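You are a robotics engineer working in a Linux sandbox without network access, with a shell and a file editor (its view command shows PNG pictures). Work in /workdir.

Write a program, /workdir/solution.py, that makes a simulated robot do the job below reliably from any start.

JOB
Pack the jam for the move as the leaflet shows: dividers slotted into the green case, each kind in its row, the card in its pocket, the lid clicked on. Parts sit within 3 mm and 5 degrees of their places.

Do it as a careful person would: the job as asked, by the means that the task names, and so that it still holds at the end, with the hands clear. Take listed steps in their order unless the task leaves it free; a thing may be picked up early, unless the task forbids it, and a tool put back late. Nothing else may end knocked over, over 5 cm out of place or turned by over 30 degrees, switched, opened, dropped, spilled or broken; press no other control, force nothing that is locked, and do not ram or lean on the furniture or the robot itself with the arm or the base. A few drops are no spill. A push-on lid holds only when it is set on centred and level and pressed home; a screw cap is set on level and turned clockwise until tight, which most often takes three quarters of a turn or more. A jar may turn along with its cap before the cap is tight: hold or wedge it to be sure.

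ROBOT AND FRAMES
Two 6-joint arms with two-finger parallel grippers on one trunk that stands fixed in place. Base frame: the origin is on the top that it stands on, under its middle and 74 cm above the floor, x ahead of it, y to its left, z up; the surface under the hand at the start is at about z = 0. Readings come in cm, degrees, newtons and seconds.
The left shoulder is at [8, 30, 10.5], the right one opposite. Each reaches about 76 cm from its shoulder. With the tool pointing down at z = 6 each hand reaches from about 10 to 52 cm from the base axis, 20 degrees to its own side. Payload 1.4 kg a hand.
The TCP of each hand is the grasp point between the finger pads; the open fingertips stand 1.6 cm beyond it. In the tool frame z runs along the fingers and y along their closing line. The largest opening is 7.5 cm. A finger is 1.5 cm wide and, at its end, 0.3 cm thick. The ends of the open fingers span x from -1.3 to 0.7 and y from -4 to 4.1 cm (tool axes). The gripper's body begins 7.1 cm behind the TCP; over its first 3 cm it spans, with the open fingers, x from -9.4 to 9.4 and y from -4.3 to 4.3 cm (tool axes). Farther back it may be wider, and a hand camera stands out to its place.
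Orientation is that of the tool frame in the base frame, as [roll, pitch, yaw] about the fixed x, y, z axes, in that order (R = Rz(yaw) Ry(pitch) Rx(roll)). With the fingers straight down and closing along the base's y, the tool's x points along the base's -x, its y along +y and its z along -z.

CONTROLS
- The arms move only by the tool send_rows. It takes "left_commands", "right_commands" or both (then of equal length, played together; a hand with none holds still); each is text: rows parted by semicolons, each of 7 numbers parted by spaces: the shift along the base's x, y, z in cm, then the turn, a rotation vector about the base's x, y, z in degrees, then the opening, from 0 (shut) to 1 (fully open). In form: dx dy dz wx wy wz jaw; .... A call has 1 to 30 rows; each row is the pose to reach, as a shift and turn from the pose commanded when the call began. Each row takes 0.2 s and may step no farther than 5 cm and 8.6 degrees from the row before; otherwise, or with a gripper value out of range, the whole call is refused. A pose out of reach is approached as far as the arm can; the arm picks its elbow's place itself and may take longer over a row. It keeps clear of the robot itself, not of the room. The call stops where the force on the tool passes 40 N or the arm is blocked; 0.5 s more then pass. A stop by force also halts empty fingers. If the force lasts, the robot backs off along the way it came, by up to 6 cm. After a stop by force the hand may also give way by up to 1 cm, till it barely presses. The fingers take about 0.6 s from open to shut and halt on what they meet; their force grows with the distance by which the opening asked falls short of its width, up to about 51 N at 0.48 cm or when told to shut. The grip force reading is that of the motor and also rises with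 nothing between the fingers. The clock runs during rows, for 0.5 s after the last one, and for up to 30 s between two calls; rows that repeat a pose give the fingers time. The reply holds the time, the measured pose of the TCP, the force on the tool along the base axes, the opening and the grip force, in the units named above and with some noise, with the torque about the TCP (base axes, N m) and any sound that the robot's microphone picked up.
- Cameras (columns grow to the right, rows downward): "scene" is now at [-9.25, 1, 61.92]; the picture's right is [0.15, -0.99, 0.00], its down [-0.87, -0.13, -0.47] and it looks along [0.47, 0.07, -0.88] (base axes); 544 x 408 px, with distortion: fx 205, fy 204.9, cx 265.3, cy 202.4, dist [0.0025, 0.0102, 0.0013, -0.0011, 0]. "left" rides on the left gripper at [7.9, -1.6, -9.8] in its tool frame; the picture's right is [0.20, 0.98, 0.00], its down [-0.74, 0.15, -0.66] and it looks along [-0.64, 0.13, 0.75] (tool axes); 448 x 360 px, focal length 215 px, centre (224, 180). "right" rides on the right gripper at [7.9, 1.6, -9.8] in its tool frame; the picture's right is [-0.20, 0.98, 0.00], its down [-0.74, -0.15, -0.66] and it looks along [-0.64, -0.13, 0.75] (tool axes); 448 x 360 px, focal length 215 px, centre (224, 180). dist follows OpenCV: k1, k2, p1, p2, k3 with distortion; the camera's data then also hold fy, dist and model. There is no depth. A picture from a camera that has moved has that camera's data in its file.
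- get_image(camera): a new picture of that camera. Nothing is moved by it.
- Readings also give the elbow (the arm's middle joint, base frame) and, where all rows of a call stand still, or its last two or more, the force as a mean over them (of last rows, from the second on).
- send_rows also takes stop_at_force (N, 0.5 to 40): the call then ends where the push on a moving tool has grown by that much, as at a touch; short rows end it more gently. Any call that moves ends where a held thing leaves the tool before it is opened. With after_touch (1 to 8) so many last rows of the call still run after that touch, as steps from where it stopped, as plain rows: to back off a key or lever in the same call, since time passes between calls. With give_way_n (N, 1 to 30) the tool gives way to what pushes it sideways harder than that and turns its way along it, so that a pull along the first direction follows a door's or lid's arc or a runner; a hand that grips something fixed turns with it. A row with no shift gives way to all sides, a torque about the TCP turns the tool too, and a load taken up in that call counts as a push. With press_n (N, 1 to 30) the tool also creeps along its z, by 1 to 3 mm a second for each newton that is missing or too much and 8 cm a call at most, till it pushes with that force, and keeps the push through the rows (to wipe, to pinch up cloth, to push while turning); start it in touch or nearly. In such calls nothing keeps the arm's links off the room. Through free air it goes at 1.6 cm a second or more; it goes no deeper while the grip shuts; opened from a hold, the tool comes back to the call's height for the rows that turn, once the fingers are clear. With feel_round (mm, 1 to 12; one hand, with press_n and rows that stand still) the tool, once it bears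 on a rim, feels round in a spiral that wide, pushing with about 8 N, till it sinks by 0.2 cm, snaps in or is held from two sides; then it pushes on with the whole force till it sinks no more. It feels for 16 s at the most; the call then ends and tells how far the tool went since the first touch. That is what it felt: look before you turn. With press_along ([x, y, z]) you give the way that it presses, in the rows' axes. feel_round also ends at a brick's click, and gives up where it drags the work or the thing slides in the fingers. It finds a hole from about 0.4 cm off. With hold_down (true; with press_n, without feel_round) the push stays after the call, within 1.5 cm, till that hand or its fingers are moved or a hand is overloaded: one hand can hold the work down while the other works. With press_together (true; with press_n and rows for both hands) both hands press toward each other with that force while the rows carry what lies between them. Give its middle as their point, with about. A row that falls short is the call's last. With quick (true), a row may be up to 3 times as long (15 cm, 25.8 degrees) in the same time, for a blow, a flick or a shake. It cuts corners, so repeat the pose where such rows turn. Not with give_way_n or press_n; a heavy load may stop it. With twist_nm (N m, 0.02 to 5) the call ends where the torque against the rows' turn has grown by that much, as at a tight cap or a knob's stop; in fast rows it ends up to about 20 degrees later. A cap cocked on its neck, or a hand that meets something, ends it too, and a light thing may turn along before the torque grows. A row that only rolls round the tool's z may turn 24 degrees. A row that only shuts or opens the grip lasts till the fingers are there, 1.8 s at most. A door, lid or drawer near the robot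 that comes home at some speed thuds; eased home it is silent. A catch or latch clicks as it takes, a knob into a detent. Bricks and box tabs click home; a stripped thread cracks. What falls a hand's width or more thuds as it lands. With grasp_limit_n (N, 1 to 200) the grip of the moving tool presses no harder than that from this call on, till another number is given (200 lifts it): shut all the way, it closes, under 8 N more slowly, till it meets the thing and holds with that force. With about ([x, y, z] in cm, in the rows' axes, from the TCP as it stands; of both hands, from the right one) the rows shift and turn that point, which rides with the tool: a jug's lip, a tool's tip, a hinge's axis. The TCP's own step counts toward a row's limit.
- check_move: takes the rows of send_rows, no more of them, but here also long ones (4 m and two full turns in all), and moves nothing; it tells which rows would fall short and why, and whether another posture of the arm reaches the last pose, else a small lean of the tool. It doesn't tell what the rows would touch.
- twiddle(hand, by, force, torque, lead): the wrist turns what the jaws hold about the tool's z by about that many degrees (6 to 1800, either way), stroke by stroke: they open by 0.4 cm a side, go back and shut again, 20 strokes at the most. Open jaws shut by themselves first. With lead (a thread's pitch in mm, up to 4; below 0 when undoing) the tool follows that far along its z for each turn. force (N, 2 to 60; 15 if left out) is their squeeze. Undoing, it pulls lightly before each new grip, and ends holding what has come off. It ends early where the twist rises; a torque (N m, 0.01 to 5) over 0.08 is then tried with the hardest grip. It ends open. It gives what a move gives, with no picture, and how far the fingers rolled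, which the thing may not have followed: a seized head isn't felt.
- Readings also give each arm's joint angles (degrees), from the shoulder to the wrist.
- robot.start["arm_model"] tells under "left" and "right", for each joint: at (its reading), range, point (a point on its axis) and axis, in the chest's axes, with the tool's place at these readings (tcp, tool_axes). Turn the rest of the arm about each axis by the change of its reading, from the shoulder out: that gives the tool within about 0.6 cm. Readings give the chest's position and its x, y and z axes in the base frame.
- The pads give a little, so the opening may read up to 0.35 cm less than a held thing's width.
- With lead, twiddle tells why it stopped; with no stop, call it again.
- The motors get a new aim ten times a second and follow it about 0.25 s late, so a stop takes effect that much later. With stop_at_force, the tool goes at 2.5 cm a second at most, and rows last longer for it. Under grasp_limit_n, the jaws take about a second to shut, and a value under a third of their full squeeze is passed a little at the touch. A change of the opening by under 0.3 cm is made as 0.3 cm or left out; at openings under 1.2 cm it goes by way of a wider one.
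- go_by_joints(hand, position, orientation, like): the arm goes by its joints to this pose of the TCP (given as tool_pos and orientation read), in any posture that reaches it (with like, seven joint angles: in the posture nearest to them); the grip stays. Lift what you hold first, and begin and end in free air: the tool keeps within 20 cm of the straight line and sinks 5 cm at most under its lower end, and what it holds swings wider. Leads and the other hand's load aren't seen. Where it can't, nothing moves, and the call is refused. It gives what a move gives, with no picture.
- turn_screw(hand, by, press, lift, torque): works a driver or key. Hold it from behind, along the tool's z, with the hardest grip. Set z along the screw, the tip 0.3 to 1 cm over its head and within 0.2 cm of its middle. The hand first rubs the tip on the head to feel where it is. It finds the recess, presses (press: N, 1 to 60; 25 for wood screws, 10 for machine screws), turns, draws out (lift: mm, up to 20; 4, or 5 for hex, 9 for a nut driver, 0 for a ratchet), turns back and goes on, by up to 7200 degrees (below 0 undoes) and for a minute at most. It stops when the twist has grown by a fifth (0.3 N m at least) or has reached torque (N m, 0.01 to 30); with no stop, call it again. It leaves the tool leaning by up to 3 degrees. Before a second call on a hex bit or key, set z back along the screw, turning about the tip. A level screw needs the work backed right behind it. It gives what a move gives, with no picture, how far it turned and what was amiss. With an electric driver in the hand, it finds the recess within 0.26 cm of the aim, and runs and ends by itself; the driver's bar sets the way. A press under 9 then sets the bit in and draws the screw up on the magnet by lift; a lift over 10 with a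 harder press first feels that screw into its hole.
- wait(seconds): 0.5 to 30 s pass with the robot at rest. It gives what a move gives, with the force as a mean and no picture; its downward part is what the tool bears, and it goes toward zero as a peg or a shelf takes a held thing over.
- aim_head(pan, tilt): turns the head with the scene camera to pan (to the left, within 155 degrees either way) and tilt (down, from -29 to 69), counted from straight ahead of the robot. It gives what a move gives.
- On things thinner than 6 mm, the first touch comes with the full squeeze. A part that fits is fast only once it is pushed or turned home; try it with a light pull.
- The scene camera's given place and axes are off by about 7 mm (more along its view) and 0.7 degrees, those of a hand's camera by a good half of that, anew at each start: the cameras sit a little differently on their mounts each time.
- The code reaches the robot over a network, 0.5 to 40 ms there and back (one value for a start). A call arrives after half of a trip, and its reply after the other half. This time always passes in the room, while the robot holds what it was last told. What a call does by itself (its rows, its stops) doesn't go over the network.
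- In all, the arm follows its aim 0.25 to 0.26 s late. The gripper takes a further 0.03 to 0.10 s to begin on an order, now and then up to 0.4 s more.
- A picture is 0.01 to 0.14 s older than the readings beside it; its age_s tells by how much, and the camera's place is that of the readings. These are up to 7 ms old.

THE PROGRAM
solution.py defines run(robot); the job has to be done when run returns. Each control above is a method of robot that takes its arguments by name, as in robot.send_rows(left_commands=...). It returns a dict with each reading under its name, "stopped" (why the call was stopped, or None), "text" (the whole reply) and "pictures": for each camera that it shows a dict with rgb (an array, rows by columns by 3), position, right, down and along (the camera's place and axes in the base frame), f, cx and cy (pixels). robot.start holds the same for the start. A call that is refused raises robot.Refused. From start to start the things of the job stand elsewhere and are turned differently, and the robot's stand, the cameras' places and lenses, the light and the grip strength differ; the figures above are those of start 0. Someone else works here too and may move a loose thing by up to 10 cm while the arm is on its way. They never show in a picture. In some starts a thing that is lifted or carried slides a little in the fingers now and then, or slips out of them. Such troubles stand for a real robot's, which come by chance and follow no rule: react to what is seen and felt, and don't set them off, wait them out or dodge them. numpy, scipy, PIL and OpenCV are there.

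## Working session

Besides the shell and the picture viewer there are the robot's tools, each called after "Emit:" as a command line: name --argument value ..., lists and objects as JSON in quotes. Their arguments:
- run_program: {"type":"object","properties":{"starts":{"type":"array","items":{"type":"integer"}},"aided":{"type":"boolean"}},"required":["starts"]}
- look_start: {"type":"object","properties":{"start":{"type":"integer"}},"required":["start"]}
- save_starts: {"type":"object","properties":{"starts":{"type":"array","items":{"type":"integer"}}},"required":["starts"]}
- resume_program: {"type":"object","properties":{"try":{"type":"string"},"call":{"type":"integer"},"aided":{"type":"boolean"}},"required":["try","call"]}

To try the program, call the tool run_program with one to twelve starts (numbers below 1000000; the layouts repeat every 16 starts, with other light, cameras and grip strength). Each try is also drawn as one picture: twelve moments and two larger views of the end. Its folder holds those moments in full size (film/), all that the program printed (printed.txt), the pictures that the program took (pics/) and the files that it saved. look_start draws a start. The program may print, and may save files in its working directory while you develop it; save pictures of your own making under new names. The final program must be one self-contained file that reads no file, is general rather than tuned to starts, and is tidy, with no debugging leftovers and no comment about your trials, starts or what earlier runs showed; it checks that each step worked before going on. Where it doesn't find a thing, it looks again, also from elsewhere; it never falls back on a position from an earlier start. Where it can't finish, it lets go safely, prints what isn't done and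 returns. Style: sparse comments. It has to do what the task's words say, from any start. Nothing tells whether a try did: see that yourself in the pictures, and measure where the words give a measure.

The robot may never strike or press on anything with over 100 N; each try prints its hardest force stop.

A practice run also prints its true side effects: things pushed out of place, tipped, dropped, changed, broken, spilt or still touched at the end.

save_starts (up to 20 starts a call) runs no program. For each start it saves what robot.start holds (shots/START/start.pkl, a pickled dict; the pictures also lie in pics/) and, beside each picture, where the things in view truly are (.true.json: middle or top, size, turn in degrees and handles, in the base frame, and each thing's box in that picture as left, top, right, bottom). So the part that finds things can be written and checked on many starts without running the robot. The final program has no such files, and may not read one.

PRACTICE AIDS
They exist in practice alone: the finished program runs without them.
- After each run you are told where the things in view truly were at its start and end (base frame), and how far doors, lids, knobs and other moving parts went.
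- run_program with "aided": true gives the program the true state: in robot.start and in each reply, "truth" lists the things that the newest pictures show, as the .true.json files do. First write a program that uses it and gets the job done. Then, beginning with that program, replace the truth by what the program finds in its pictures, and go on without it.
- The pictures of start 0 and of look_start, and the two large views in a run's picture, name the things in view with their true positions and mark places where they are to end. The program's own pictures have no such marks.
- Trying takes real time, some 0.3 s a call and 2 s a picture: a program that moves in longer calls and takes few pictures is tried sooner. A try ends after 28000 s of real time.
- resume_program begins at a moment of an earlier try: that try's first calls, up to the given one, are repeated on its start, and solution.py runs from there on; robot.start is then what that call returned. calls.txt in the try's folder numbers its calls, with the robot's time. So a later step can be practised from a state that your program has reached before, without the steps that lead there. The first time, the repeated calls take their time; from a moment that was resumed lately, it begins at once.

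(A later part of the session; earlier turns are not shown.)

```bash
cd /workdir; sed -n 143,607p solution.py
```

```text
# ---------------------------------------------------------------- colours

WOOD = 0.19, -0.31  # The table's chroma without a colour cast.


def chroma(c):
    return np.log((c[..., 0] + 6) / (c[..., 1] + 6)), np.log((c[..., 2] + 6) / (c[..., 1] + 6))


def green(c):
    r, b = chroma(c)
    return ramp(-r, -0.04, 0.16) * ramp(b, 0.08, 0.0)


def blue(c):
    r, b = chroma(c)
    return ramp(b - r, 0.0, 0.4) * ramp(-r, -0.06, 0.04) * ramp(b, -0.04, 0.04)


def red(c):
    r, b = chroma(c)
    return ramp(r + 0.5 * b, 0.1, 0.35) * ramp(b, 0.1, 0.02)


def yellow(c):
    r, b = chroma(c)
    glare = ramp(c @ [-1, 2, -1], 22, 40) * ramp(c[..., 0], 225, 248)
    return np.maximum(ramp(-r - 0.5 * b, 0.03, 0.18) * ramp(r, -0.1, -0.02) * ramp(-b, 0.28, 0.42), glare)


def purple(c):
    r, b = chroma(c)
    return ramp(b, 0.0, 0.14) * ramp(r, -0.02, 0.07)


def pale(c):
    r, b = chroma(c)
    return ramp(b, -0.34, -0.12) * ramp(np.abs(r - 0.05), 0.3, 0.15) * ramp(b, 0.15, 0.05)


def hue(c):
    """Any change of this marks an edge."""
    return np.stack(chroma(c) + (0.5 * bright(c),), -1) * 1.5


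def bright(c):
    return np.log(c.mean(-1) + 8)


def jam(c):
    return -0.8 * np.log(c[..., 2] + 15)


def ink(c):
    return np.log(c.min(-1) + 25)


def dark(c):
    return -np.log(c.max(-1) + 25)


# ---------------------------------------------------------------- pictures

class Picture:
    def __init__(self, shot):
        self.rgb = shot['rgb'].astype(np.float32)
        self.f = np.array([shot['f'], shot.get('fy', shot['f'])])
        self.centre = np.array([shot['cx'], shot['cy']]) - 0.5
        self.dist = np.array(shot.get('dist', np.zeros(5)), float)
        axes = Rotation.from_matrix(np.c_[shot['right'], shot['down'], shot['along']])
        self.T = pose(axes.as_matrix(), shot['position'])
        self.size = np.array(self.rgb.shape[1::-1])
        self.hidden, self.arm = np.zeros(self.rgb.shape[:2], np.uint8), None

    def distort(self, xy):
        if not self.dist.any():
            return xy
        k1, k2, p1, p2, k3 = self.dist[:5]
        x, y = xy[..., 0], xy[..., 1]
        r2 = np.minimum(x * x + y * y, 4)
        g = 1 + r2 * (k1 + r2 * (k2 + r2 * k3))
        return np.stack([x * g + 2 * p1 * x * y + p2 * (r2 + 2 * x * x),
                         y * g + 2 * p2 * x * y + p1 * (r2 + 2 * y * y)], -1)

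    def project(self, points):
        """Pixels of points given in the camera's frame."""
        return self.distort(points[..., :2] / np.maximum(points[..., 2:], 0.3)) * self.f + self.centre

    def pixels(self, points):
        return self.project(apply(inv(self.T), points))

    def rays(self, uv):
        xy = want = (uv - self.centre) / self.f
        for _ in range(8 if self.dist.any() else 0):
            xy = xy + want - self.distort(xy)
        return np.concatenate([xy, np.ones(xy.shape[:-1] + (1,))], -1)

    def on_plane(self, uv, z):
        d = self.rays(uv) @ self.T[:3, :3].T
        return self.T[:3, 3] + d * ((z - self.T[2, 3]) / np.minimum(d[..., 2], -1e-3))[..., None]

    def sample(self, uv, image=None):
        image = self.rgb if image is None else image
        grid = uv.reshape(len(uv), -1, 2).astype(np.float32)
        values = cv2.remap(image, grid, None, cv2.INTER_LINEAR, borderMode=cv2.BORDER_REPLICATE)
        return values.reshape(uv.shape[:-1] + image.shape[2:])

    def shows(self, uv, border=2):
        inside = ((uv >= border) & (uv <= self.size - 1 - border)).all(-1)
        ij = np.clip(np.rint(uv), 0, self.size - 1).astype(int)
        return inside & (self.hidden[ij[..., 1], ij[..., 0]] == 0)

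    def hull(self, points):
        return cv2.convexHull(np.rint(np.clip(self.project(points), -5000, 5000)).astype(np.int32))

    def hide(self, points, margin):
        """Marks the convex hull of points in the camera's frame as covered."""
        cv2.fillConvexPoly(self.hidden, self.hull(points), 1)
        cv2.polylines(self.hidden, [self.hull(points)], True, 1, 2 * margin + 1)

    def unveiled(self, points):
        """A copy without the haze of a clear sheet that spans points in the camera's frame."""
        pic, mask = copy.copy(self), cv2.fillConvexPoly(np.zeros_like(self.hidden), self.hull(points), 1)
        veil = np.percentile(self.rgb[(mask > 0) & (self.hidden == 0)], 12, axis=0)
        pic.rgb = np.where(mask[..., None], np.clip((self.rgb - 0.85 * veil) * 2, 0, 255), self.rgb).astype(np.float32)
        return pic

    def edges(self, uv, normal, key, reach):
        """Distance along each normal to where `key` drops, and how clear that drop is."""
        reach = np.ceil(reach)
        s = np.arange(-reach - 4, reach + 4.1, 0.5)
        line = uv[:, None] + s[:, None] * normal[:, None]
        side = normal[:, None, ::-1] * [1, -1]
        profile = sum(self.sample(line + t * side) for t in (-1, 0, 1)) / 3
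        value, seen = key(profile), self.shows(line, 0)
        n, i = len(s) - 16, np.arange(len(uv))
        drop = sum(value[:, 8 - k:8 - k + n] - value[:, 8 + k:8 + k + n] for k in (1, 2, 3, 4)) / 4
        drop = norm(drop) if drop.ndim == 3 else drop
        drop = drop * (seen[:, 4:4 + n] & seen[:, 12:12 + n])
        k = np.argmax(drop * (1 - 0.5 * (s[8:-8] / reach) ** 2), 1)
        # The place itself comes from the slope of the light, which blur does not shift.
        window = (profile[i[:, None], k[:, None] + np.arange(17)] / 255) ** 2.2
        level = np.einsum('nsc,nc->ns', window, window[:, 3:6].mean(1) - window[:, 11:14].mean(1))
        slope = np.maximum(level[:, :-2] - level[:, 2:], 0)
        slope /= slope.max(1, keepdims=True) + 1e-12
        at, x = np.zeros(len(uv)), np.arange(-7, 8) * 0.5
        for _ in range(4):
            w = slope ** 2 * np.exp(-0.5 * ((x - at[:, None]) / 1.2) ** 2) + 1e-9
            at = (w * x).sum(1) / w.sum(1)
        return s[k + 8] + at, drop[i, k] * (np.abs(at) < 2.5)


class Fit:
    """Fits parameters x, zero on average with covariance `prior`, so that outlines meet edges.

    outlines(x, close) lists (key, points, normals); place(x) is the pose of the points in the camera.
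    """

    def __init__(self, pic, outlines, place, prior, reaches, x=None):
        L = np.linalg.cholesky(prior)
        self.x = np.zeros(len(L)) if x is None else x
        self.cov, self.share, self.count, self.sought = prior, 0.0, 0, 0
        for reach in reaches:
            groups = [g for g in outlines(self.x, reach <= 3) if len(g[1])]
            if not groups:
                self.share, self.count = 0.0, 0
                return
            points, normals = (np.vstack([g[i] for g in groups]) for i in (1, 2))

            def across(x):
                return (pic.project(apply(place(x), points)) * normals).sum(1)

            found = np.hstack([pic.edges(pic.project(apply(place(self.x), p)), n, key, reach)
                               for key, p, n in groups])
            want, trust = across(self.x) + found[0], ramp(found[1], 0.08, 0.3)
            for scale in (1, 0.5, 0.25, 0.2):
                now = across(self.x)
                J = np.stack([across(self.x + d) - now for d in L.T * 1e-3], 1) * 1e3
                miss = want - now
                w = trust / (1 + (miss / max(scale * reach, 0.6)) ** 2) ** 2 / max(0.9, 0.3 * reach) ** 2
                H = J.T @ (w[:, None] * J) + np.eye(len(L))
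                self.x = self.x + L @ np.linalg.solve(H, J.T @ (w * miss) - np.linalg.solve(L, self.x))
            good = (trust > 0.3) & (np.abs(want - across(self.x)) < 1.1)
            self.cov = L @ np.linalg.inv(H) @ L.T
            self.share, self.count, self.sought = good.mean(), good.sum(), len(good)


# ---------------------------------------------------------------- shapes

def picture_normals(pic, T, points, ways):
    """Pixels of edge points, the edges' normals there, and whether the edges are usable."""
    P = apply(T, points)
    uv = pic.project(P)
    along = pic.project(P + 0.05 * ways @ T[:3, :3].T) - uv
    length = norm(along) + 1e-9
    usable = (P[:, 2] > 2) & pic.shows(uv) & (length * P[:, 2] > 0.005 * pic.f[0])
    return uv, along[:, ::-1] * [1, -1] / length[:, None], usable


def middles(length, spacing):
    """The middles of equal pieces of a length, as fractions of it."""
    count = max(round(length / spacing), 1)
    return (np.arange(count) + 0.5) / count


class Boxes:
    """A shape of one colour, made of boxes (x0, x1, y0, y1, z0, z1)."""

    def __init__(self, boxes, key, spacing=0.5, usable=None, crease=None, close=None, clear=False, rounding=0.0):
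        boxes = np.array(boxes, float) + np.tile([rounding, -rounding], 3)
        self.lo, self.hi, self.key, self.crease = boxes[:, 0::2], boxes[:, 1::2], key, crease
        self.close, self.clear, self.rounding = close or key, clear, rounding
        points, ways = [], []
        for lo, hi in zip(self.lo, self.hi):
            for way in np.eye(3):
                n = int((hi - lo) @ way / spacing) or int(close is not None)
                for u, v in ((0, 0), (0, 1), (1, 0), (1, 1)):
                    corner = u * np.roll(way, 1) + v * np.roll(way, 2)
                    points.append(lo + (hi - lo) * (corner + np.outer(np.arange(n) + 0.5, way) / max(n, 1)))
                    ways.append(np.tile(way, (n, 1)))
        points, ways = np.vstack(points), np.vstack(ways)
        keep = usable(points) if usable else slice(None)
        self.points, self.ways = points[keep], ways[keep]

    def hits(self, T, rays):
        """Depth and face axis that camera rays meet; T is the shape's pose in the camera."""
        origin, d = inv(T)[:3, 3], rays @ T[:3, :3]
        d = np.where(np.abs(d) < 1e-9, 1e-9, d)[:, None]
        a, b = (self.lo - origin) / d, (self.hi - origin) / d
        near = np.minimum(a, b)
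        t = near.max(2)
        t = np.where((t < np.maximum(a, b).min(2)) & (t > 0), t, np.inf)
        i, k = np.arange(len(rays)), t.argmin(1)
        return t[i, k], near[i, k].argmax(1)

    def depth(self, T, rays):
        return self.hits(T, rays)[0]

    def surface(self, spacing):
        """For each part, points on it and their outward normals, as long as the area that they stand for."""
        points, normals, lo, size = [], [], self.lo[0] - self.rounding, self.hi[0] - self.lo[0] + 2 * self.rounding
        for axis, side in itertools.product(range(3), (0, 1)):
            cuts = [[side] if i == axis else middles(size[i], spacing) for i in range(3)]
            face = lo + size * np.array(list(itertools.product(*cuts)))
            points.append(face)
            area = size.prod() / size[axis] / len(face)
            normals.append(np.tile(np.eye(3)[axis] * (2 * side - 1) * area, (len(face), 1)))
        return [(np.vstack(points), np.vstack(normals))]

    def outline(self, pic, T, close):
        """Visible edges as (key, points, picture normals that point out of the key)."""
        uv, n, ok = picture_normals(pic, T, self.points, self.ways)
        z = apply(T, self.points)[:, 2]
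        ok[ok] = self.depth(T, pic.rays(uv[ok])) > z[ok] - 0.03
        points, uv, n, z = self.points[ok], uv[ok], n[ok], z[ok]
        depth, face = map(np.array, zip(*[self.hits(T, pic.rays(uv + s * n)) for s in (-1.6, -0.1, 0.1, 1.6)]))
        hit = np.isfinite(depth)
        groups = [(self.close if close else self.key, hit[1] & ~hit[2] & ~hit[3], hit[2] & ~hit[1] & ~hit[0])]
        if self.crease and tilt(pic.T @ T) < 40:
            top = (face == 2) & (np.abs(depth - z) < 0.8)
            wall = hit & (face != 2) & self.crease(points)
            groups.append((bright, top[:2].all(0) & wall[2:].all(0), top[2:].all(0) & wall[:2].all(0)))
        groups = [(key, a | b, np.where(a[:, None], n, -n)) for key, a, b in groups]
        out = np.c_[groups[0][2], -(groups[0][2] * pic.rays(uv)[:, :2]).sum(1)]
        points = points + self.rounding * (out / norm(out)[:, None]) @ T[:3, :3]
        return [(key, points[used], normals[used]) for key, used, normals in groups]


class Round:
    """A jar: cylinders (radius, z0, z1) on one axis, the last of them the cap."""

    def __init__(self, cylinders, key):
        self.radius, self.z0, self.z1 = np.array(cylinders, float).T
        self.key, self.clear = key, False

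    def depths(self, T, rays):
        origin, d = inv(T)[:3, 3], rays @ T[:3, :3]
        a, b = (d[:, :2] ** 2).sum(1)[:, None] + 1e-12, (d[:, :2] @ origin[:2])[:, None]
        room = b * b - a * (origin[:2] @ origin[:2] - self.radius ** 2)
        root = np.sqrt(np.maximum(room, 0))
        ends = [(z - origin[2]) / (d[:, 2:] + 1e-12) for z in (self.z0, self.z1)]
        near = np.maximum((-b - root) / a, np.minimum(*ends))
        far = np.minimum((-b + root) / a, np.maximum(*ends))
        return np.where((room > 0) & (near < far) & (near > 0), near, np.inf)

    def depth(self, T, rays):
        return self.depths(T, rays).min(1)

    def surface(self, spacing):
        parts = []
        for radius, z0, z1, end in zip(self.radius, self.z0, self.z1, (-1, 1)):
            ring = spin(2, 360 * middles(2 * np.pi * radius, spacing))[:, :, 0]
            wall = (ring * radius + UP * (z0 + (z1 - z0) * middles(z1 - z0, spacing))[:, None, None]).reshape(-1, 3)
            count = int(np.pi * (radius / spacing) ** 2)
            disc = spin(2, 137.5 * np.arange(count))[:, :, 0] * radius * np.sqrt(middles(count, 1))[:, None]
            normals = [wall * [1, 1, 0] * 2 * np.pi * (z1 - z0) / len(wall),
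                       np.tile(UP * end * np.pi * radius ** 2 / count, (count, 1))]
            parts.append((np.vstack([wall, disc + UP * (z1 if end > 0 else z0)]), np.vstack(normals)))
        return parts

    def outline(self, pic, T, close):
        eye, ring = inv(T)[:3, 3], spin(2, np.arange(0, 360, 5))[:, :, 0]
        top, neck, radius = self.z1[-1], self.z0[-1], self.radius[-1]
        wall, face = ring @ eye > radius, eye[2] > top
        spread = np.degrees(np.arccos(min(radius / (norm(eye[:2]) + 1e-6), 1)))
        flanks = spin(2, np.degrees(np.arctan2(eye[1], eye[0])) + np.array([spread, -spread]))[:, :, 0]

        def edge(key, out, r, z, inward, width=0.0):
            """Edge points whose key lies toward `inward`, in a band at least `width` pixels wide."""
            points = out * r + np.multiply.outer(z, UP)
            ways = np.tile(UP, (len(out), 1)) if np.ndim(z) else np.cross(UP, out)
            uv, n, ok = picture_normals(pic, T, points, ways)
            band = (n * (uv - pic.project(apply(T, points + inward)))).sum(1)
            ok &= np.abs(band) > width
            return hue if close else key, points[ok], (n * np.sign(band)[:, None])[ok]

        def flank(key, r, heights):
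            out = np.repeat(flanks, len(heights), 0)
            return edge(key, out, r, np.tile(heights, 2), -out, 0 if spread > 30 else np.inf)

        rim = ring[wall != face]
        groups = [edge(self.key, rim, radius - 0.02, top - 0.05, -rim if face else -UP),
                  flank(self.key, radius, np.linspace(neck + 0.2, top - 0.3, 4)),
                  flank(jam, self.radius[0] - 0.02, np.linspace(1.5, neck - 0.9, 7)),
                  edge(hue, ring[wall & (eye[2] > neck - 2)], radius, neck, 1.1 * UP, 4.5)]
        return groups + [edge(hue, ring[wall & face], radius - 0.02, top - 0.05, -1.1 * UP, 4.5)] * close


# ---------------------------------------------------------------- the things of the job

FLOOR, RIM, CELL, POCKET = 0.4, 5.2, 5.9, -10.27
JAR_TOP, LID_TOP, HANDLE_TOP, LID_SEAT = 6.8, 3.24, 5.6, 4.35
RACK_FLOOR, RACK_TOP = 0.8, 2.2


def frame(inner, outer, z0, z1):
    return [(-outer, outer, inner, outer, z0, z1), (-outer, outer, -outer, -inner, z0, z1),
            (inner, outer, -outer, outer, z0, z1), (-outer, -inner, -outer, outer, z0, z1)]


def plate(length, height, key):
    return Boxes([(-length / 2, length / 2, -0.15, 0.15, 0, height)], key, 0.35, close=hue,
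                 crease=lambda p: (p[:, 2] == height) & (np.abs(p[:, 1]) > 0.1))


KINDS = {'cherry jar': red, 'peach jar': yellow, 'fig jar': purple}
SHAPES = {'case': [Boxes(frame(8.7, 8.95, 0, RIM) + frame(8.95, 9.6, 4.05, 4.33) + frame(8.95, 9.19, 4.33, 4.85)
                         + [(-8.95, 8.95, -8.95, 8.95, 0, FLOOR), (-3.6, 3.6, -10.72, -8.95, 0, 2.9)], green,
                         usable=lambda p: p[:, 2] > 0.5,
                         crease=lambda p: (np.abs(p[:, :2]).max(1) < 8.71) & (p[:, 2] > 5))],
          'rack': [Boxes([(-5, 5, -7.5, 7.5, 0, RACK_TOP)], None)],
          'white divider': [plate(17.2, 4.4, pale)], 'blue divider': [plate(17.2, 4.4, blue)],
          'card': [plate(6.4, 6.8, red)],
          'lid': [Boxes([(-3.52, 3.52, -0.8, 0.8, LID_TOP, HANDLE_TOP)], green, 0.3, close=hue, rounding=0.42),
                  Boxes([(-9.57, 9.57, -9.57, 9.57, 0, LID_TOP)], pale, usable=lambda p: p[:, 2] == LID_TOP,
                        clear=True)],
          **{name: [Round([(2.45, 0, 5.6), (2.25, 5.6, JAR_TOP)], key)] for name, key in KINDS.items()}}

# The room a thing takes: blocks of half length, half width, height and rounding of the plan.
BULK = {'case': [(9.6, 9.6, 4.85, 0), (8.95, 8.95, RIM, 0), (3.6, 10.7, 3, 0)],
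        'rack': [(5, 7.5, RACK_TOP, 0)],
        'white divider': [(8.6, 0.15, 4.4, 0)], 'blue divider': [(8.6, 0.15, 4.4, 0)],
        'card': [(3.2, 0.15, 6.8, 0)],
        'lid': [(9.6, 9.6, LID_TOP, 0), (3.5, 0.8, HANDLE_TOP, 0)],
        **dict.fromkeys(KINDS, [(0, 0, 5.7, 2.45), (0, 0, JAR_TOP, 2.25)])}
WEIGHTS = {'lid': 1.8, 'card': 0.1, 'white divider': 0.2, 'blue divider': 0.2, **dict.fromkeys(KINDS, 1.25)}


def skin(block):
    """Points round the foot and the top of a block."""
    a, b, height, radius = block
    if radius:
        plan = spin(2, np.arange(0, 360, 30))[:, :, 0] * radius
    else:
        xs, ys = (np.linspace(-h, h, int(h / 1.2) + 2) for h in (a, b))
        plan = np.array([(x, y, 0) for x in xs for y in ys if x in xs[[0, -1]] or y in ys[[0, -1]]])
    return np.vstack([plan, plan + UP * height])


def distance(points, T, block):
    a, b, height, radius = block
    p = (points - T[:3, 3]) @ T[:3, :3]
    x, y, z = np.abs(p[..., 0]) - a, np.abs(p[..., 1]) - b, np.abs(p[..., 2] - height / 2) - height / 2
    plan = np.hypot(np.maximum(x, 0), np.maximum(y, 0)) + np.minimum(np.maximum(x, y), 0) - radius
    return np.hypot(np.maximum(plan, 0), np.maximum(z, 0)) + np.minimum(np.maximum(plan, z), 0)


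class Belief:
    """One Gaussian over the arms' errors and the places of the things on the table."""

    def __init__(self):
        self.x, self.P = np.zeros(0), np.zeros((0, 0))

    def add(self, mean, sigma):
        slot = len(self.x) + np.arange(len(mean))
        self.x, self.P = np.r_[self.x, mean], np.pad(self.P, (0, len(mean)))
        self.loosen(slot, sigma)
        return slot

    def save(self):
        return self.x.copy(), self.P.copy()

    def restore(self, saved):
        self.x, self.P = saved

    def loosen(self, slot, sigma):
        self.P[slot, slot] += np.square(sigma)

    def fade(self, slot, keep, sigma):
        self.x[slot] *= keep
        self.P[slot] *= keep
        self.P[:, slot] *= keep
        self.loosen(slot, np.multiply(sigma, np.sqrt(1 - keep ** 2)))

    def update(self, G, prior, fit):
        gain = self.P @ G.T @ np.linalg.inv(prior)
        self.x = self.x + gain @ fit.x
        self.P = self.P - gain @ (prior - fit.cov) @ gain.T
        self.P = (self.P + self.P.T) / 2


class Table:
    name, T = 'table', np.eye(4)


class Thing:
    """Stands on the table, or rides at `local` on a carrier: the rack, the case, a hand, or the Table if askew."""

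    def __init__(self, belief, name):
        self.belief, self.name, self.shapes, self.bulk = belief, name, SHAPES[name], BULK[name]
        self.skin, self.hull = skin(self.bulk[0]), np.vstack([skin(block) for block in self.bulk])
        self.middle = UP * self.bulk[-1][2] / 2
        self.slot = belief.add(np.zeros(3), np.ones(3))
        self.carrier, self.local = None, None
        self.known = self.seen = self.ready = False

    @property
    def T(self):
        return self.carrier.T @ self.local if self.carrier else flat(*self.belief.x[self.slot])

    @property
    def xy(self):
        return apply(self.T, self.middle)[:2]

    @property
    def bottom(self):
        return apply(self.T, self.skin)[:, 2].min()

    def overlaps(self, spot, other):
        a, b, _, radius = self.bulk[0]
        return distance(spot[:3, 3] + UP, other.T, other.bulk[0]) < (min(a, b) + radius) / 2

    def stand(self, spot, sigma):
        self.belief.fade(self.slot, 0.0, sigma)
        self.belief.x[self.slot] = spot[0, 3], spot[1, 3], heading(spot)
        self.carrier, self.known = None, True

    def ride(self, carrier, local):
        self.carrier, self.local, self.known = carrier, local, True

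    def lose(self):
        self.stand(flat(*self.xy, heading(self.T)), (3, 3, 20))
        self.known, self.seen = False, True
```

```bash
cd /workdir; sed -n 608,1305p solution.py | cut -c1-140 | head -480
```

```text
# ---------------------------------------------------------------- arms

PAD, TIP = np.array([-0.05, 0, 0.85]), np.array([0.45, 0, 1.55])


class Trouble(Exception):
    pass


class Lost(Trouble):
    def __init__(self, thing, how='is not where it was'):
        super().__init__('the %s %s' % (thing.name, how))
        self.thing = thing


def fingers(points, width):
    """Points of the +y finger, given from its pad, on both fingers."""
    points = np.add(points, [0, width / 2, 0])
    return np.vstack([points, points * [1, -1, 1]])


class Arm:
    """Moves one arm. Joint angles q are as read; poses are the best guess of the true ones."""
    STIFFNESS = np.array([80, 80, 80, 10, 10, 10])
    FRICTION = np.array([0.25, 0.25, 0.3, 0.3, 0.35, 0.45])
    PLAY = np.array([0.14, 0, 0, 0, 0.06, 0.03])
    RIPPLE = np.array([0.07, 0.08, 0.1, 0.15, 0.12, 0.15])
    SHAKE = np.outer(np.linspace(0.6, 0, 6) * [1, -1, 1, -1, 1, -1], [1, 1, -1, 1, 1, 1])
    MOUNT = pose(Rotation.from_matrix([[-0.2028, -0.7385, -0.643], [0.9792, -0.153, -0.1332],
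                                       [0, -0.6567, 0.7541]]).as_matrix(), [7.86, 1.62, -9.72])
    FINGER = np.array([(0.57, 0.28, 1.52), (0.6, 0.75, -1.23), (0.62, 2.53, -5.5), (0.62, 2.53, -7),
                       (0.32, 0.01, 1.55), (-0.98, -0.03, 0.97), (-5.67, 0.28, -4.22)])
    FINGER_SKIN = np.array([(0.45, 0.28, 1.5), (0.45, 0, 1.5), (-1, 0.35, 0.95), (0.6, 0.5, 0.2), (0.6, 0.75, -1.2),
                            (0.6, 1.3, -2.6), (0.6, 1.9, -4), (0.6, 2.5, -5.5), (-2, 0.5, -0.2), (-3.2, 0.8, -1.5),
                            (-4.4, 1.3, -2.9), (-5.7, 1.8, -4.2), (-2.5, 2, -4.5)])
    BODY = np.array([(x, y, -8.2, 2.2) for x in (-1.5, -7) for y in (-4, 0, 4)]
                    + [(-4.4, 0, -11.5, 4.5), (-4.4, 0, -16, 4), (3, 0, -11.5, 1.5)])

    # Detours: a height, and the share of the way toward a distance from the shoulder.
    ROUTES = [(0, 0, 28), (2, 0, 28), (4, 0, 28), (3, 0.5, 28), (7, 0, 28), (7, 0.5, 28), (7, 1, 28), (12, 0, 28),
              (12, 1, 28), (17, 1, 28), (4, 0.5, 18), (4, 1, 18)]

    def __init__(self, world, name):
        self.world, self.name, self.belief = world, name, world.belief
        self.chain = Chain(world.robot.start['arm_model'][name])
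        self.slot = self.belief.add(np.r_[np.zeros(12), 0.3, 0.15, 0.9, np.zeros(6)],
                                    np.r_[[4] * 6, [0.5] * 9, self.RIPPLE])
        self.mount = self.MOUNT
        if name == 'left':
            self.mount = np.diag([1, -1, 1, 1]) @ self.MOUNT @ np.diag([-1, 1, 1, 1])
        self.read(world.robot.start)
        self.aim, self.command, self.q_seen = self.chain.fk(self.q), self.q, self.q
        self.jaw, self.squeeze, self.held, self.held_width = 1.0, 200, None, 0.0
        self.slack, self.bias, self.lift, self.failures = np.zeros(6), np.zeros(6), 0.0, []

    def read(self, reply):
        R = Rotation.from_euler('xyz', reply[self.name + '_orientation'], degrees=True).as_matrix()
        self.q = self.chain.ik(pose(R, reply[self.name + '_tool_pos']))
        self.width, self.force = reply[self.name + '_width'], np.array(reply[self.name + '_force'])

    # The true joint angles differ from the readings by offsets, slopes, sag and a local ripple.

    def error(self, q, x=None):
        x = self.belief.x[self.slot] if x is None else x
        T, joints = self.chain.links(q)
        reach = norm((joints - self.chain.base)[..., :2])
        mass = 0.82 * reach[..., 3] + 0.18 * norm((T[..., :3, 3] - self.chain.base)[..., :2])
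        lever = np.stack([mass + 0.6 * reach[..., 1], mass - reach[..., 1], mass - reach[..., 2]], -1)
        sag = (x[..., 12:15] * lever / [40, 25, 8]) @ np.eye(6)[1:4]
        return x[..., :6] + x[..., 6:12] * (q - [0, 10, 90, 70, 0, 0]) / 60 + sag + x[..., 15:]

    def true_q(self, x=None):
        return self.q + self.error(self.q, x) - self.PLAY * self.slack

    @property
    def T(self):
        return self.chain.fk(self.true_q())

    def forward(self, q):
        return self.chain.links(q + self.error(q))

    def solve(self, T):
        q = self.chain.ik(T)
        return q - self.error(q - self.belief.x[self.slot[:6]])

    def solve_leaning(self, T, pivot, margin=1.5, most=45):
        """Joint angles for poses T, leant outward about `pivot` (tool frame) as far as reach needs."""
        point = T[..., :3, :3] @ pivot + T[..., :3, 3]
        away = point - self.chain.base
        bearing = spin(2, np.degrees(np.arctan2(away[..., 1], away[..., 0])))[..., None, :, :]
        leans = most * np.linspace(0, 1, 16) ** 2
        R = bearing @ spin(1, -leans) @ np.swapaxes(bearing, -1, -2) @ T[..., None, :3, :3]
        q = self.solve(pose(R, point[..., None, :] - R @ pivot))
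        ok = self.chain.margin(q) > margin
        first = ok.argmax(-1)
        return (np.take_along_axis(q, first[..., None, None], -2)[..., 0, :],
                np.where(ok.any(-1), leans[first], np.inf))

    def hand(self, width):
        """Centres and radii of spheres that stand for the hand, in the tool frame."""
        tips = fingers(self.FINGER_SKIN, width)
        hand = np.vstack([np.c_[tips, np.zeros(len(tips))], self.BODY, np.r_[self.mount[:3, 3] + [0.4, 0, -0.8], 1.9]])
        return hand[:, :3], hand[:, 3]

    def spheres(self, q, width):
        """Centres and radii for the hand, then the same for the upper arm, the forearm and the wrist."""
        (T, joints), (hand, radii) = self.forward(q), self.hand(width)
        steps = np.linspace(0, 1, 5)[:, None]
        links = np.concatenate([joints[..., i:i + 1, :] * (1 - steps) + joints[..., i + 1:i + 2, :] * steps
                                for i in range(3)], -2)
        return apply(T, hand), radii, links, 4.5

    def clearance(self, q, width=None, ignore=(), load=None, floor=0.0):
        """Least distance of the arm and its load (points in the tool frame) from everything else."""
        hand, radii, links, thickness = self.spheres(q, self.width if width is None else width)
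        if load is not None:
            hand = np.concatenate([hand, apply(self.forward(q)[0], load)], -2)
            radii = np.r_[radii, np.zeros(len(load))]
        own = norm(hand[..., None, :] - links[..., None, :4, :]).min(-1) - thickness - 1
        room = np.minimum(np.minimum(self.world.room(hand, ignore, self), own), hand[..., 2] - floor) - radii
        far = self.world.room(links[..., 3:, :], ignore, self) - thickness
        return np.minimum(room.min(-1), far.min(-1))

    def cramp(self, q):
        """A cost for postures that fold the camera toward the upper arm, where the robot may stop short."""
        T, joints = self.forward(q)
        upper = np.linspace(joints[..., 0, :], joints[..., 1, :], 9)
        return np.maximum(9.5 - norm(upper - (T @ self.mount)[..., :3, 3]).min(0), 0)

    def strain(self, q):
        """How awkward postures are; infinite at the joints' limits."""
        margin = self.chain.margin(q)
        return np.where(margin > 2, 4 / np.maximum(margin, 2) + (q[..., 4] / 30) ** 2 + (q[..., 5] / 127) ** 2, np.inf)

    def misgiving(self, tool):
        """An extra cost for tool poses like those at which a grasp has failed."""
        return sum(6 * np.exp(-(((tool - T) / [1, 1, 1, 5]) ** 2).sum((-1, -2))) for T in self.failures)

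    def load(self):
        return apply(self.held.local, self.held.skin) if self.held else None

    # Motion

    def give(self, q):
        """How far the soft joints yield to each newton that the pads bear, in degrees."""
        height = (self.chain.fk(q[..., None, :] + np.eye(7, 6) * 1e-3) @ np.r_[PAD, 1])[..., 2]
        return np.degrees(np.degrees(height[..., :6] - height[..., 6:]) * 10 / self.STIFFNESS)

    def send(self, path, lift=None):
        """Commands rows of joint angles and upward forces; returns why the robot stopped, if it did."""
        lift = np.full(len(path), self.lift) if lift is None else lift
        aims = np.clip(path + self.give(path) * lift[:, None], self.chain.lo + 0.3, self.chain.hi - 0.3)
        for chunk in np.array_split(np.arange(len(path)), -(-len(path) // 20)):
            part, poses, before = path[chunk], moved(self.chain.fk(aims[chunk]), self.bias), self.q
            rows = np.c_[gap(self.aim, poses), np.full(len(part), self.jaw)]
            text = '; '.join(' '.join('%.3f' % value for value in row) for row in rows)
            reply = self.world.robot.send_rows(**{self.name + '_commands': text})
            self.world.note(reply)
            for step in np.diff(np.vstack([before, part[:-3], self.q]), axis=0):
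                self.slack = np.clip(self.slack + step / np.maximum(self.PLAY, 0.05), -1, 1)
            stop = reply['stopped'] or next((key for key in reply if 'out of reach' in key), None)
            if stop:
                self.aim, self.command, self.bias = self.chain.fk(self.q), self.q, np.zeros(6)
            else:
                self.aim, self.command = poses[-1], part[-1]
            for arm in self.world.arms:
                told = arm is self and 'left the tool' in (stop or '')
                if arm.held and (told or arm.width < max(arm.held_width - 0.6, 0.07)):
                    raise Lost(arm.drop(), 'slipped out of the fingers')
            if stop:
                return stop
        return None

    def drop(self):
        thing, self.held, self.lift = self.held, None, 0.0
        thing.lose()
        self.open_to(self.width + 1.4)
        return thing

    def follow(self, waypoints, speed):
        """Eases through joint waypoints, leading each joint by its friction."""
        knots = np.vstack([self.command, waypoints])
        fine = np.linspace(0, len(knots) - 1, 30 * len(knots))
        dense = np.stack([np.interp(fine, np.arange(len(knots)), column) for column in knots.T], 1)
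        poses = self.chain.fk(dense)
        steps = gap(poses[:-1], poses[1:])
        length = np.r_[0, np.cumsum(np.maximum(norm(steps[:, :3]), norm(steps[:, 3:]) / 1.8) / speed + 1e-9)]
        rows = np.arange(int(length[-1]) + 3)
        pace = np.cumsum(np.minimum(np.minimum(rows + 1, len(rows) - rows), 2.5))
        path = np.stack([np.interp(pace / pace[-1] * length[-1], length, column) for column in dense.T], 1)
        trend = path - np.vstack([self.q, self.q, self.q, path])[:len(path)]
        return self.send(path + (self.FRICTION + self.PLAY) * np.tanh(trend / 0.1))

    def line(self, T, pivot=np.zeros(3), speed=2.0):
        """Takes `pivot` (tool frame) straight to its place at pose T, leaning only where it must."""
        start = self.T @ pose(p=pivot)
        step = gap(start, T @ pose(p=pivot))
        parts = np.linspace(0, 1, int(norm(step[:3]) + norm(step[3:]) / 5) + 2)[1:]
        poses = np.array([moved(start, step * part) for part in parts]) @ pose(p=-pivot)
        path, lean = self.solve_leaning(poses, pivot)
        if np.isinf(lean).any():
            raise Trouble('the %s arm is at the end of its reach' % self.name)
        return self.follow(path, speed)

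    def short_of(self, q):
        return norm(gap(self.chain.fk(self.q), self.chain.fk(q)) / [1, 1, 1, 3, 3, 3]) > 0.6

    def realign(self):
        """After a stop the robot's own aim is uncertain; in free air it is where the shaken arm comes to rest."""
        if self.short_of(self.command) and not self.send(self.command + self.SHAKE):
            self.aim = moved(self.aim, gap(self.chain.fk(self.command), self.chain.fk(self.q)))
            self.follow([self.command], 1.0)

    def settle(self, T, pivot=np.zeros(3), within=0.08, tries=4):
        """Shakes the joints free of their friction until the readings put the tool at T."""
        goal = self.solve_leaning(T, pivot)[0]
        want = self.chain.fk(goal)
        if self.short_of(goal):
            self.line(T, pivot)
        for attempt in range(tries + 1):
            now = self.chain.fk(self.q - self.PLAY * self.slack)
            off = norm(gap(now @ pose(p=pivot), want @ pose(p=pivot)) * [1, 1, 0.6, 0.1, 0.1, 0.13])
            if off < within or attempt == tries:
                return off
            self.bias = self.bias + np.clip(0.7 * gap(now, want), -0.3, 0.3) * (attempt > 0)
            self.send(goal + self.SHAKE)

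    def relax(self):
        """Stops pressing, so that the tool does not jump when the fingers open."""
        self.bias = np.zeros(6)
        self.send(np.tile(self.q, (3, 1)))

    def travel(self, goal):
        """Goes to joint angles by the shortest of some lifted routes that keeps clear."""
        def lifted(q, height, pull, radius):
            T = self.forward(q)[0]
            inward = (self.chain.base - T[:3, 3]) * [1, 1, 0]
            T = pose(p=UP * height + inward * pull * (1 - radius / norm(inward))) @ T
            via, lean = self.solve_leaning(T, np.zeros(3), 3)
            return via if np.isfinite(lean) else q

        best, load, ignore = (-np.inf, None), self.load(), [self.held]
        ends = self.clearance(np.array([self.q, goal]), None, ignore, load, JAR_TOP)
        for route in self.ROUTES:
            knots = np.array([self.q, lifted(self.q, *route), lifted(goal, *route), goal])
            path = np.vstack([np.linspace(a, b, n) for a, b, n in zip(knots, knots[1:], (6, 40, 6))])
            tips = self.forward(path)[0][:, :3, 3]
            wanted = np.minimum(2.0, np.minimum(ends[0] - 0.2 + 0.2 * norm(tips - tips[0]),
                                                ends[1] - 0.2 + 0.2 * norm(tips - tips[-1])))
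            spare = (self.clearance(path, None, ignore, load, JAR_TOP) - wanted).min()
            if spare > best[0]:
                best = spare, knots
            if spare >= 0:
                break
        if best[0] < -1.2:
            raise Trouble('the %s arm has no free way' % self.name)
        self.bias = np.zeros(6)
        stop = self.follow(best[1][1:], 3.0 if self.held else 4.0)
        if stop:
            raise Trouble('the %s arm was stopped: %s' % (self.name, stop))
        self.realign()

    def open_to(self, width, squeeze=200):
        limit = {'grasp_limit_n': squeeze} if squeeze != self.squeeze else {}
        self.jaw, self.squeeze = min(width / 7.5, 1.0), squeeze
        rows = '; '.join(['0 0 0 0 0 0 %.3f' % self.jaw] * 2)
        self.world.note(self.world.robot.send_rows(**{self.name + '_commands': rows}, **limit))

    def parking(self, bearing=100):
        """Out of the way; a load stays over the table."""
        T = flat(*self.chain.base[:2], np.linspace(bearing, 0, 11) * self.chain.side) @ pose(DOWN, (24, 0, 14))
        safe = self.world.on_table(T[:, :3, 3], 11) | (not self.held) | (np.arange(11) == 10)
        return np.clip(self.solve(T[safe.argmax()]), self.chain.lo + 3, self.chain.hi - 3)

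    def park(self, bearing=100):
        if np.abs(self.parking(bearing) - self.q).max() > 8:
            self.travel(self.parking(bearing))

    # The hand camera

    def calibrate_camera(self):
        """Finds how the camera sits on its mount from the fingers' edges at three openings."""
        start, prior, x = self.mount, np.diag([0.35, 0.35, 0.5, 0.35, 0.35, 0.35]) ** 2, np.zeros(6)
        near = -self.chain.side
        for width in (7.5, 4.2, 1.6):
            self.open_to(width)
            pic = self.world.picture(self.name)
            edges = [(a, b, n, side) for a, b, n in ((0, 1, 12), (1, 2, 24)) for side in (1, -1)]
            edges += [(6, 5, 24, -near), (5, 4, 3, -near)] * (width > 3.5) + [(6, 5, 24, near)] * (width > 7)
            points, ways = [], []
            for a, b, n, side in edges:
                a, b = (self.FINGER[[a, b]] + [0, self.width / 2, 0]) * [1, side, 1]
                points.append(a + np.linspace(0.12, 0.88, n)[:, None] * (b - a))
                ways.append(np.tile((b - a) / norm(b - a) * side, (n, 1)))
            points, ways = np.vstack(points), np.vstack(ways)

            def place(y):
                return inv(start @ twist(x + y))

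            fit = Fit(pic, lambda y, _: [(dark, points, picture_normals(pic, place(y), points, ways)[1])],
                      place, prior, (25, 20, 14, 10, 5, 3, 2) if not x.any() else (6, 3, 2))
            if fit.share > 0.5:
                x, prior = x + fit.x, fit.cov + np.eye(6) * 1e-5
        self.mount = start @ twist(x)
        return x.any()

    def look(self):
        """A picture from the hand, with the gripper masked."""
        pic = self.world.picture(self.name)
        self.belief.fade(self.slot[15:], 0.9 * np.exp(-norm(self.q - self.q_seen) / 30), self.RIPPLE)
        self.q_seen, pic.T, pic.arm = self.q, self.T @ self.mount, self
        pic.hidden[283:] = 1
        F = self.FINGER
        for part in ([F[0], F[1], F[4], F[5], F[0] * [1, 0, 1], F[1] * [1, 0, 1], F[5] + [0, 0.35, 0], (-3, 0, -1.3)],
                     [F[1], F[2], F[3], F[6], F[1] * [1, 0, 1], F[3] * [1, 0, 1], (-3, 0, -1.3), (-5.7, 1.5, -5)]):
            for finger in np.split(fingers(part, self.width), 2):
                pic.hide(apply(inv(self.mount), finger), 2)
        return pic


# ---------------------------------------------------------------- finding things

class World:
    # What a thing is sought by: a colour, its height, the size of its patch, the turn it repeats at, a pass mark.
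    MARKS = {'case': (green, 3, 9, 90, 0.3), 'rack': (blue, 4, 6, 360, 0.25), 'lid': (green, 4.5, 3, 180, 0.4),
             **{name: (key, 4, 3, 360, 0.45) for name, key in KINDS.items()}}
    DEPTH, WIDTH = (-6, 70), 125

    def __init__(self, robot):
        self.robot, self.belief, self.heard = robot, Belief(), ''
        self.arms = [Arm(self, name) for name in ('left', 'right')]
        self.case, self.rack, self.lid = (Thing(self.belief, name) for name in ('case', 'rack', 'lid'))
        self.plates = [Thing(self.belief, name) for name in ['white divider'] * 2 + ['blue divider'] * 2 + ['card']]
        for i, plate in enumerate(self.plates):
            plate.ride(self.rack, shift(0, 6 - 3 * i, RACK_FLOOR))
        self.jars = [Thing(self.belief, name) for name in KINDS for _ in range(3)]
        self.things = [self.case, self.rack, self.lid] + self.plates + self.jars
        self.leaflet, self.sides = (46.0, 0.0, 70.0), (-90.0, 90.0)
        self.head, self.pocket = np.eye(4), np.zeros(4)

    def note(self, reply):
        self.heard += str(reply.get('heard') or '')
        for arm in self.arms:
            arm.read(reply)

    def picture(self, camera):
        return Picture(self.robot.get_image(camera=camera)['pictures'][camera])

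    @property
    def veiled(self):
        """Whether the case is seen through the lid."""
        return self.lid.carrier in (self.case, *self.arms)

    def present(self):
        return [t for t in self.things if t.known and (t.carrier not in self.things or t.carrier.known)]

    def room(self, points, ignore=(), arm=None):
        """Distance of points from the table, the fixtures, the things and the other arm."""
        x, y, half = self.leaflet
        blocks = [(np.eye(4), (0, 0, 10, 5.5)), (shift(-1), (0, 0, 70, 4)),
                  (shift(x, y) @ pose(spin(1, 25)) @ shift(15), (15, half, 36, 0))]
        for base in (pose(p=a.chain.base) for a in self.arms):
            blocks += [(base, (3.6, 10, 6.5, 0)), (shift(z=5.5) @ base, (0, 0, 4.5, 5))]
        blocks += [(t.T, block) for t in self.present() if t not in ignore for block in t.bulk]
        if self.case.known:
            walls = self.case.T @ flat(0, 0, np.arange(0, 360, 90)) @ shift(y=9.1)
            blocks += [(T, (9.5, 0.45, RIM, 0)) for T in walls] + [(self.case.T, (9, 9, FLOOR, 0))]
        room = points[..., 2]
        for T, block in blocks:
            room = np.minimum(room, distance(points, T, block))
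        for other in self.arms:
            if arm and other is not arm:
                hand, radii, links, thickness = other.spheres(other.q, other.width)
                centres = np.vstack([hand[radii > 1.5], links])
                sizes = np.r_[radii[radii > 1.5], [thickness] * len(links)]
                room = np.minimum(room, (norm(points[..., None, :] - centres) - sizes - 1).min(-1))
        return room

    def outlines(self, pic, thing, T, close=False):
        """Edges of a thing at pose T in the camera, less those that other things cover or blur."""
        own = [t for t in self.things if t is thing or t.carrier is thing]
        others = [t for t in self.present() if t not in own and norm(t.xy - thing.xy) < 30]
        near = [(t, shape, T @ inv(thing.T) @ t.T if t in own else inv(pic.T) @ t.T)
                for t in own + others for shape in t.shapes]
        groups, shown = [], own[1:] if thing is self.rack else [thing]
        if self.veiled or not pic.arm:
            shown += [t for t in own[1:] if t in self.jars]
        elif thing is self.case:
            shown += [t for t in own[1:] if t in self.plates[:4]]
        for _, shape, Ts in [n for n in near if n[0] in shown]:
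            for key, points, n in shape.outline(pic, Ts, close):
                P = apply(Ts, points)
                uv, free = pic.project(P), np.ones(len(P), bool)
                rays = pic.rays(np.vstack([uv - 2.5 * n, uv + 2.5 * n]))
                for _, other, To in near:
                    if other is not shape or To is not Ts:
                        depth = other.depth(To, rays).reshape(2, -1).min(0)
                        free &= other.clear | (depth > (1e9 if other.key is key else P[:, 2] - 0.05))
                groups.append((key, apply(inv(T), P[free]), n[free]))
        return groups

    def measure(self, pic, thing, reaches=(8, 4, 2, 2), start=None):
        """Fits a thing on the table in a hand's picture; returns the fit and a way to accept it."""
        arm, belief = pic.arm, self.belief
        x = belief.x[arm.slot]
        camera = arm.T @ arm.mount
        G = np.zeros((9, len(belief.x)))
        G[:6, arm.slot] = gap(camera, arm.chain.fk(arm.true_q(x + np.eye(len(x)) * 1e-3)) @ arm.mount).T * 1e3
        G[6:, thing.slot] = np.eye(3)
        prior = G @ belief.P @ G.T + np.diag([0.03] * 3 + [0.2, 0.2, 0.08] + [0.01] * 3) ** 2
        at = belief.x[thing.slot]

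        def place(y):
            return inv(moved(camera, y[:6])) @ flat(*(at + y[6:]))

        def accept():
            belief.update(G, prior, fit)
            pic.T = thing.T @ inv(place(fit.x))

        first = None if start is None else np.r_[np.zeros(6), start[:2, 3] - at[:2], wrap(heading(start) - at[2])]
        fit = Fit(pic, lambda y, close: self.outlines(pic, thing, place(y), close), place, prior, reaches, first)
        return fit, accept

    def refit(self, pic, thing, pivot, sigma, reaches=(8, 4, 2, 2), guess=np.zeros(6)):
        """Fits a thing on its carrier, free to shift and to turn about `pivot` in its own axes."""
        start = inv(pic.T) @ thing.T

        def change(y):
            return pose(p=pivot) @ twist(guess + y) @ pose(p=-pivot)

        fit = Fit(pic, lambda y, close: self.outlines(pic, thing, start @ change(y), close),
                  lambda y: start @ change(y), np.diag(np.square(sigma)), reaches)
        return fit, inv(thing.carrier.T if thing.carrier else np.eye(4)) @ thing.T @ change(fit.x)

    def search(self, pic, thing, around, span, step, turns, least=12):
        """The spot near `around` where the thing's colour best stops at its outline, and a score."""
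        offsets = np.arange(-span, span + 1e-6, step)
        grid = np.stack(np.meshgrid(offsets, offsets, [0]), -1).reshape(-1, 1, 3)
        if thing in self.jars:
            return self.match(pic, thing, around, grid)
        margin = int(np.ceil(0.6 * step * pic.f[0] / norm(around[:3, 3] + 4 * UP - pic.T[:3, 3])))
        disc = cv2.getStructuringElement(cv2.MORPH_ELLIPSE, (2 * margin + 1,) * 2)
        best, images = (-1.0, around), {}
        for turn in turns:
            T = around @ flat(0, 0, turn)
            total, count = np.zeros(len(grid)), np.zeros(len(grid))
            for key, points, n in self.outlines(pic, thing, inv(pic.T) @ T):
                if key in (bright, hue, jam) or not len(points):
                    continue
                if key not in images:
                    image = cv2.GaussianBlur(key(pic.rgb).astype(np.float32), (0, 0), 0.3 * margin)
                    images[key] = cv2.dilate(image, disc), image
                P = apply(T, points)
                edge = pic.pixels(P + grid)
                outside = pic.pixels(pic.on_plane(pic.pixels(P) + (margin + 1.5) * n, P[:, 2]) + grid)
                seen = pic.shows(edge) & pic.shows(outside)
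                total += ((pic.sample(edge, images[key][0]) - pic.sample(outside, images[key][1])) * seen).sum(1)
                count += seen.sum(1)
            score = total / np.maximum(count, max(0.8 * count[len(grid) // 2], least))
            if score.max() > best[0]:
                best = score.max(), pose(p=grid[score.argmax(), 0]) @ T
        return best

    def match(self, pic, jar, around, grid):
        """As search, by areas: the cap has its colour, and the body stands out from the table."""
        window = np.stack(np.meshgrid(*[np.linspace(-5.2, 5.2, 27)] * 2, [0]), -1).reshape(-1, 3)
        middle = apply(around, jar.middle)
        window = window @ Rotation.align_vectors([middle - pic.T[:3, 3]], [UP])[0].as_matrix().T
        uv = pic.pixels(middle + 2 * window)
        if pic.shows(uv).sum() < 30:
            return 0.0, around
        table = np.median(hue(pic.sample(uv[pic.shows(uv), None])), 0)
        image = np.dstack([jar.shapes[0].key(pic.rgb), ramp(norm(hue(pic.rgb) - table), 0.2, 0.45)]).astype(np.float32)
        depths = jar.shapes[0].depths(inv(pic.T) @ around, pic.rays(pic.pixels(middle + window)))
        cap, whole = depths[:, 1] < depths[:, 0], np.isfinite(depths.min(1))
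        about = cv2.dilate(whole.reshape(27, 27).astype(np.uint8), np.ones((5, 5))).ravel() > whole
        parts = np.stack([cap, whole & ~cap, about], 1) * 1.0
        uv = pic.pixels(middle + window + grid)
        seen = pic.shows(uv)
        count = np.maximum(seen @ parts, 0.6 * parts.sum(0) + 1)
```

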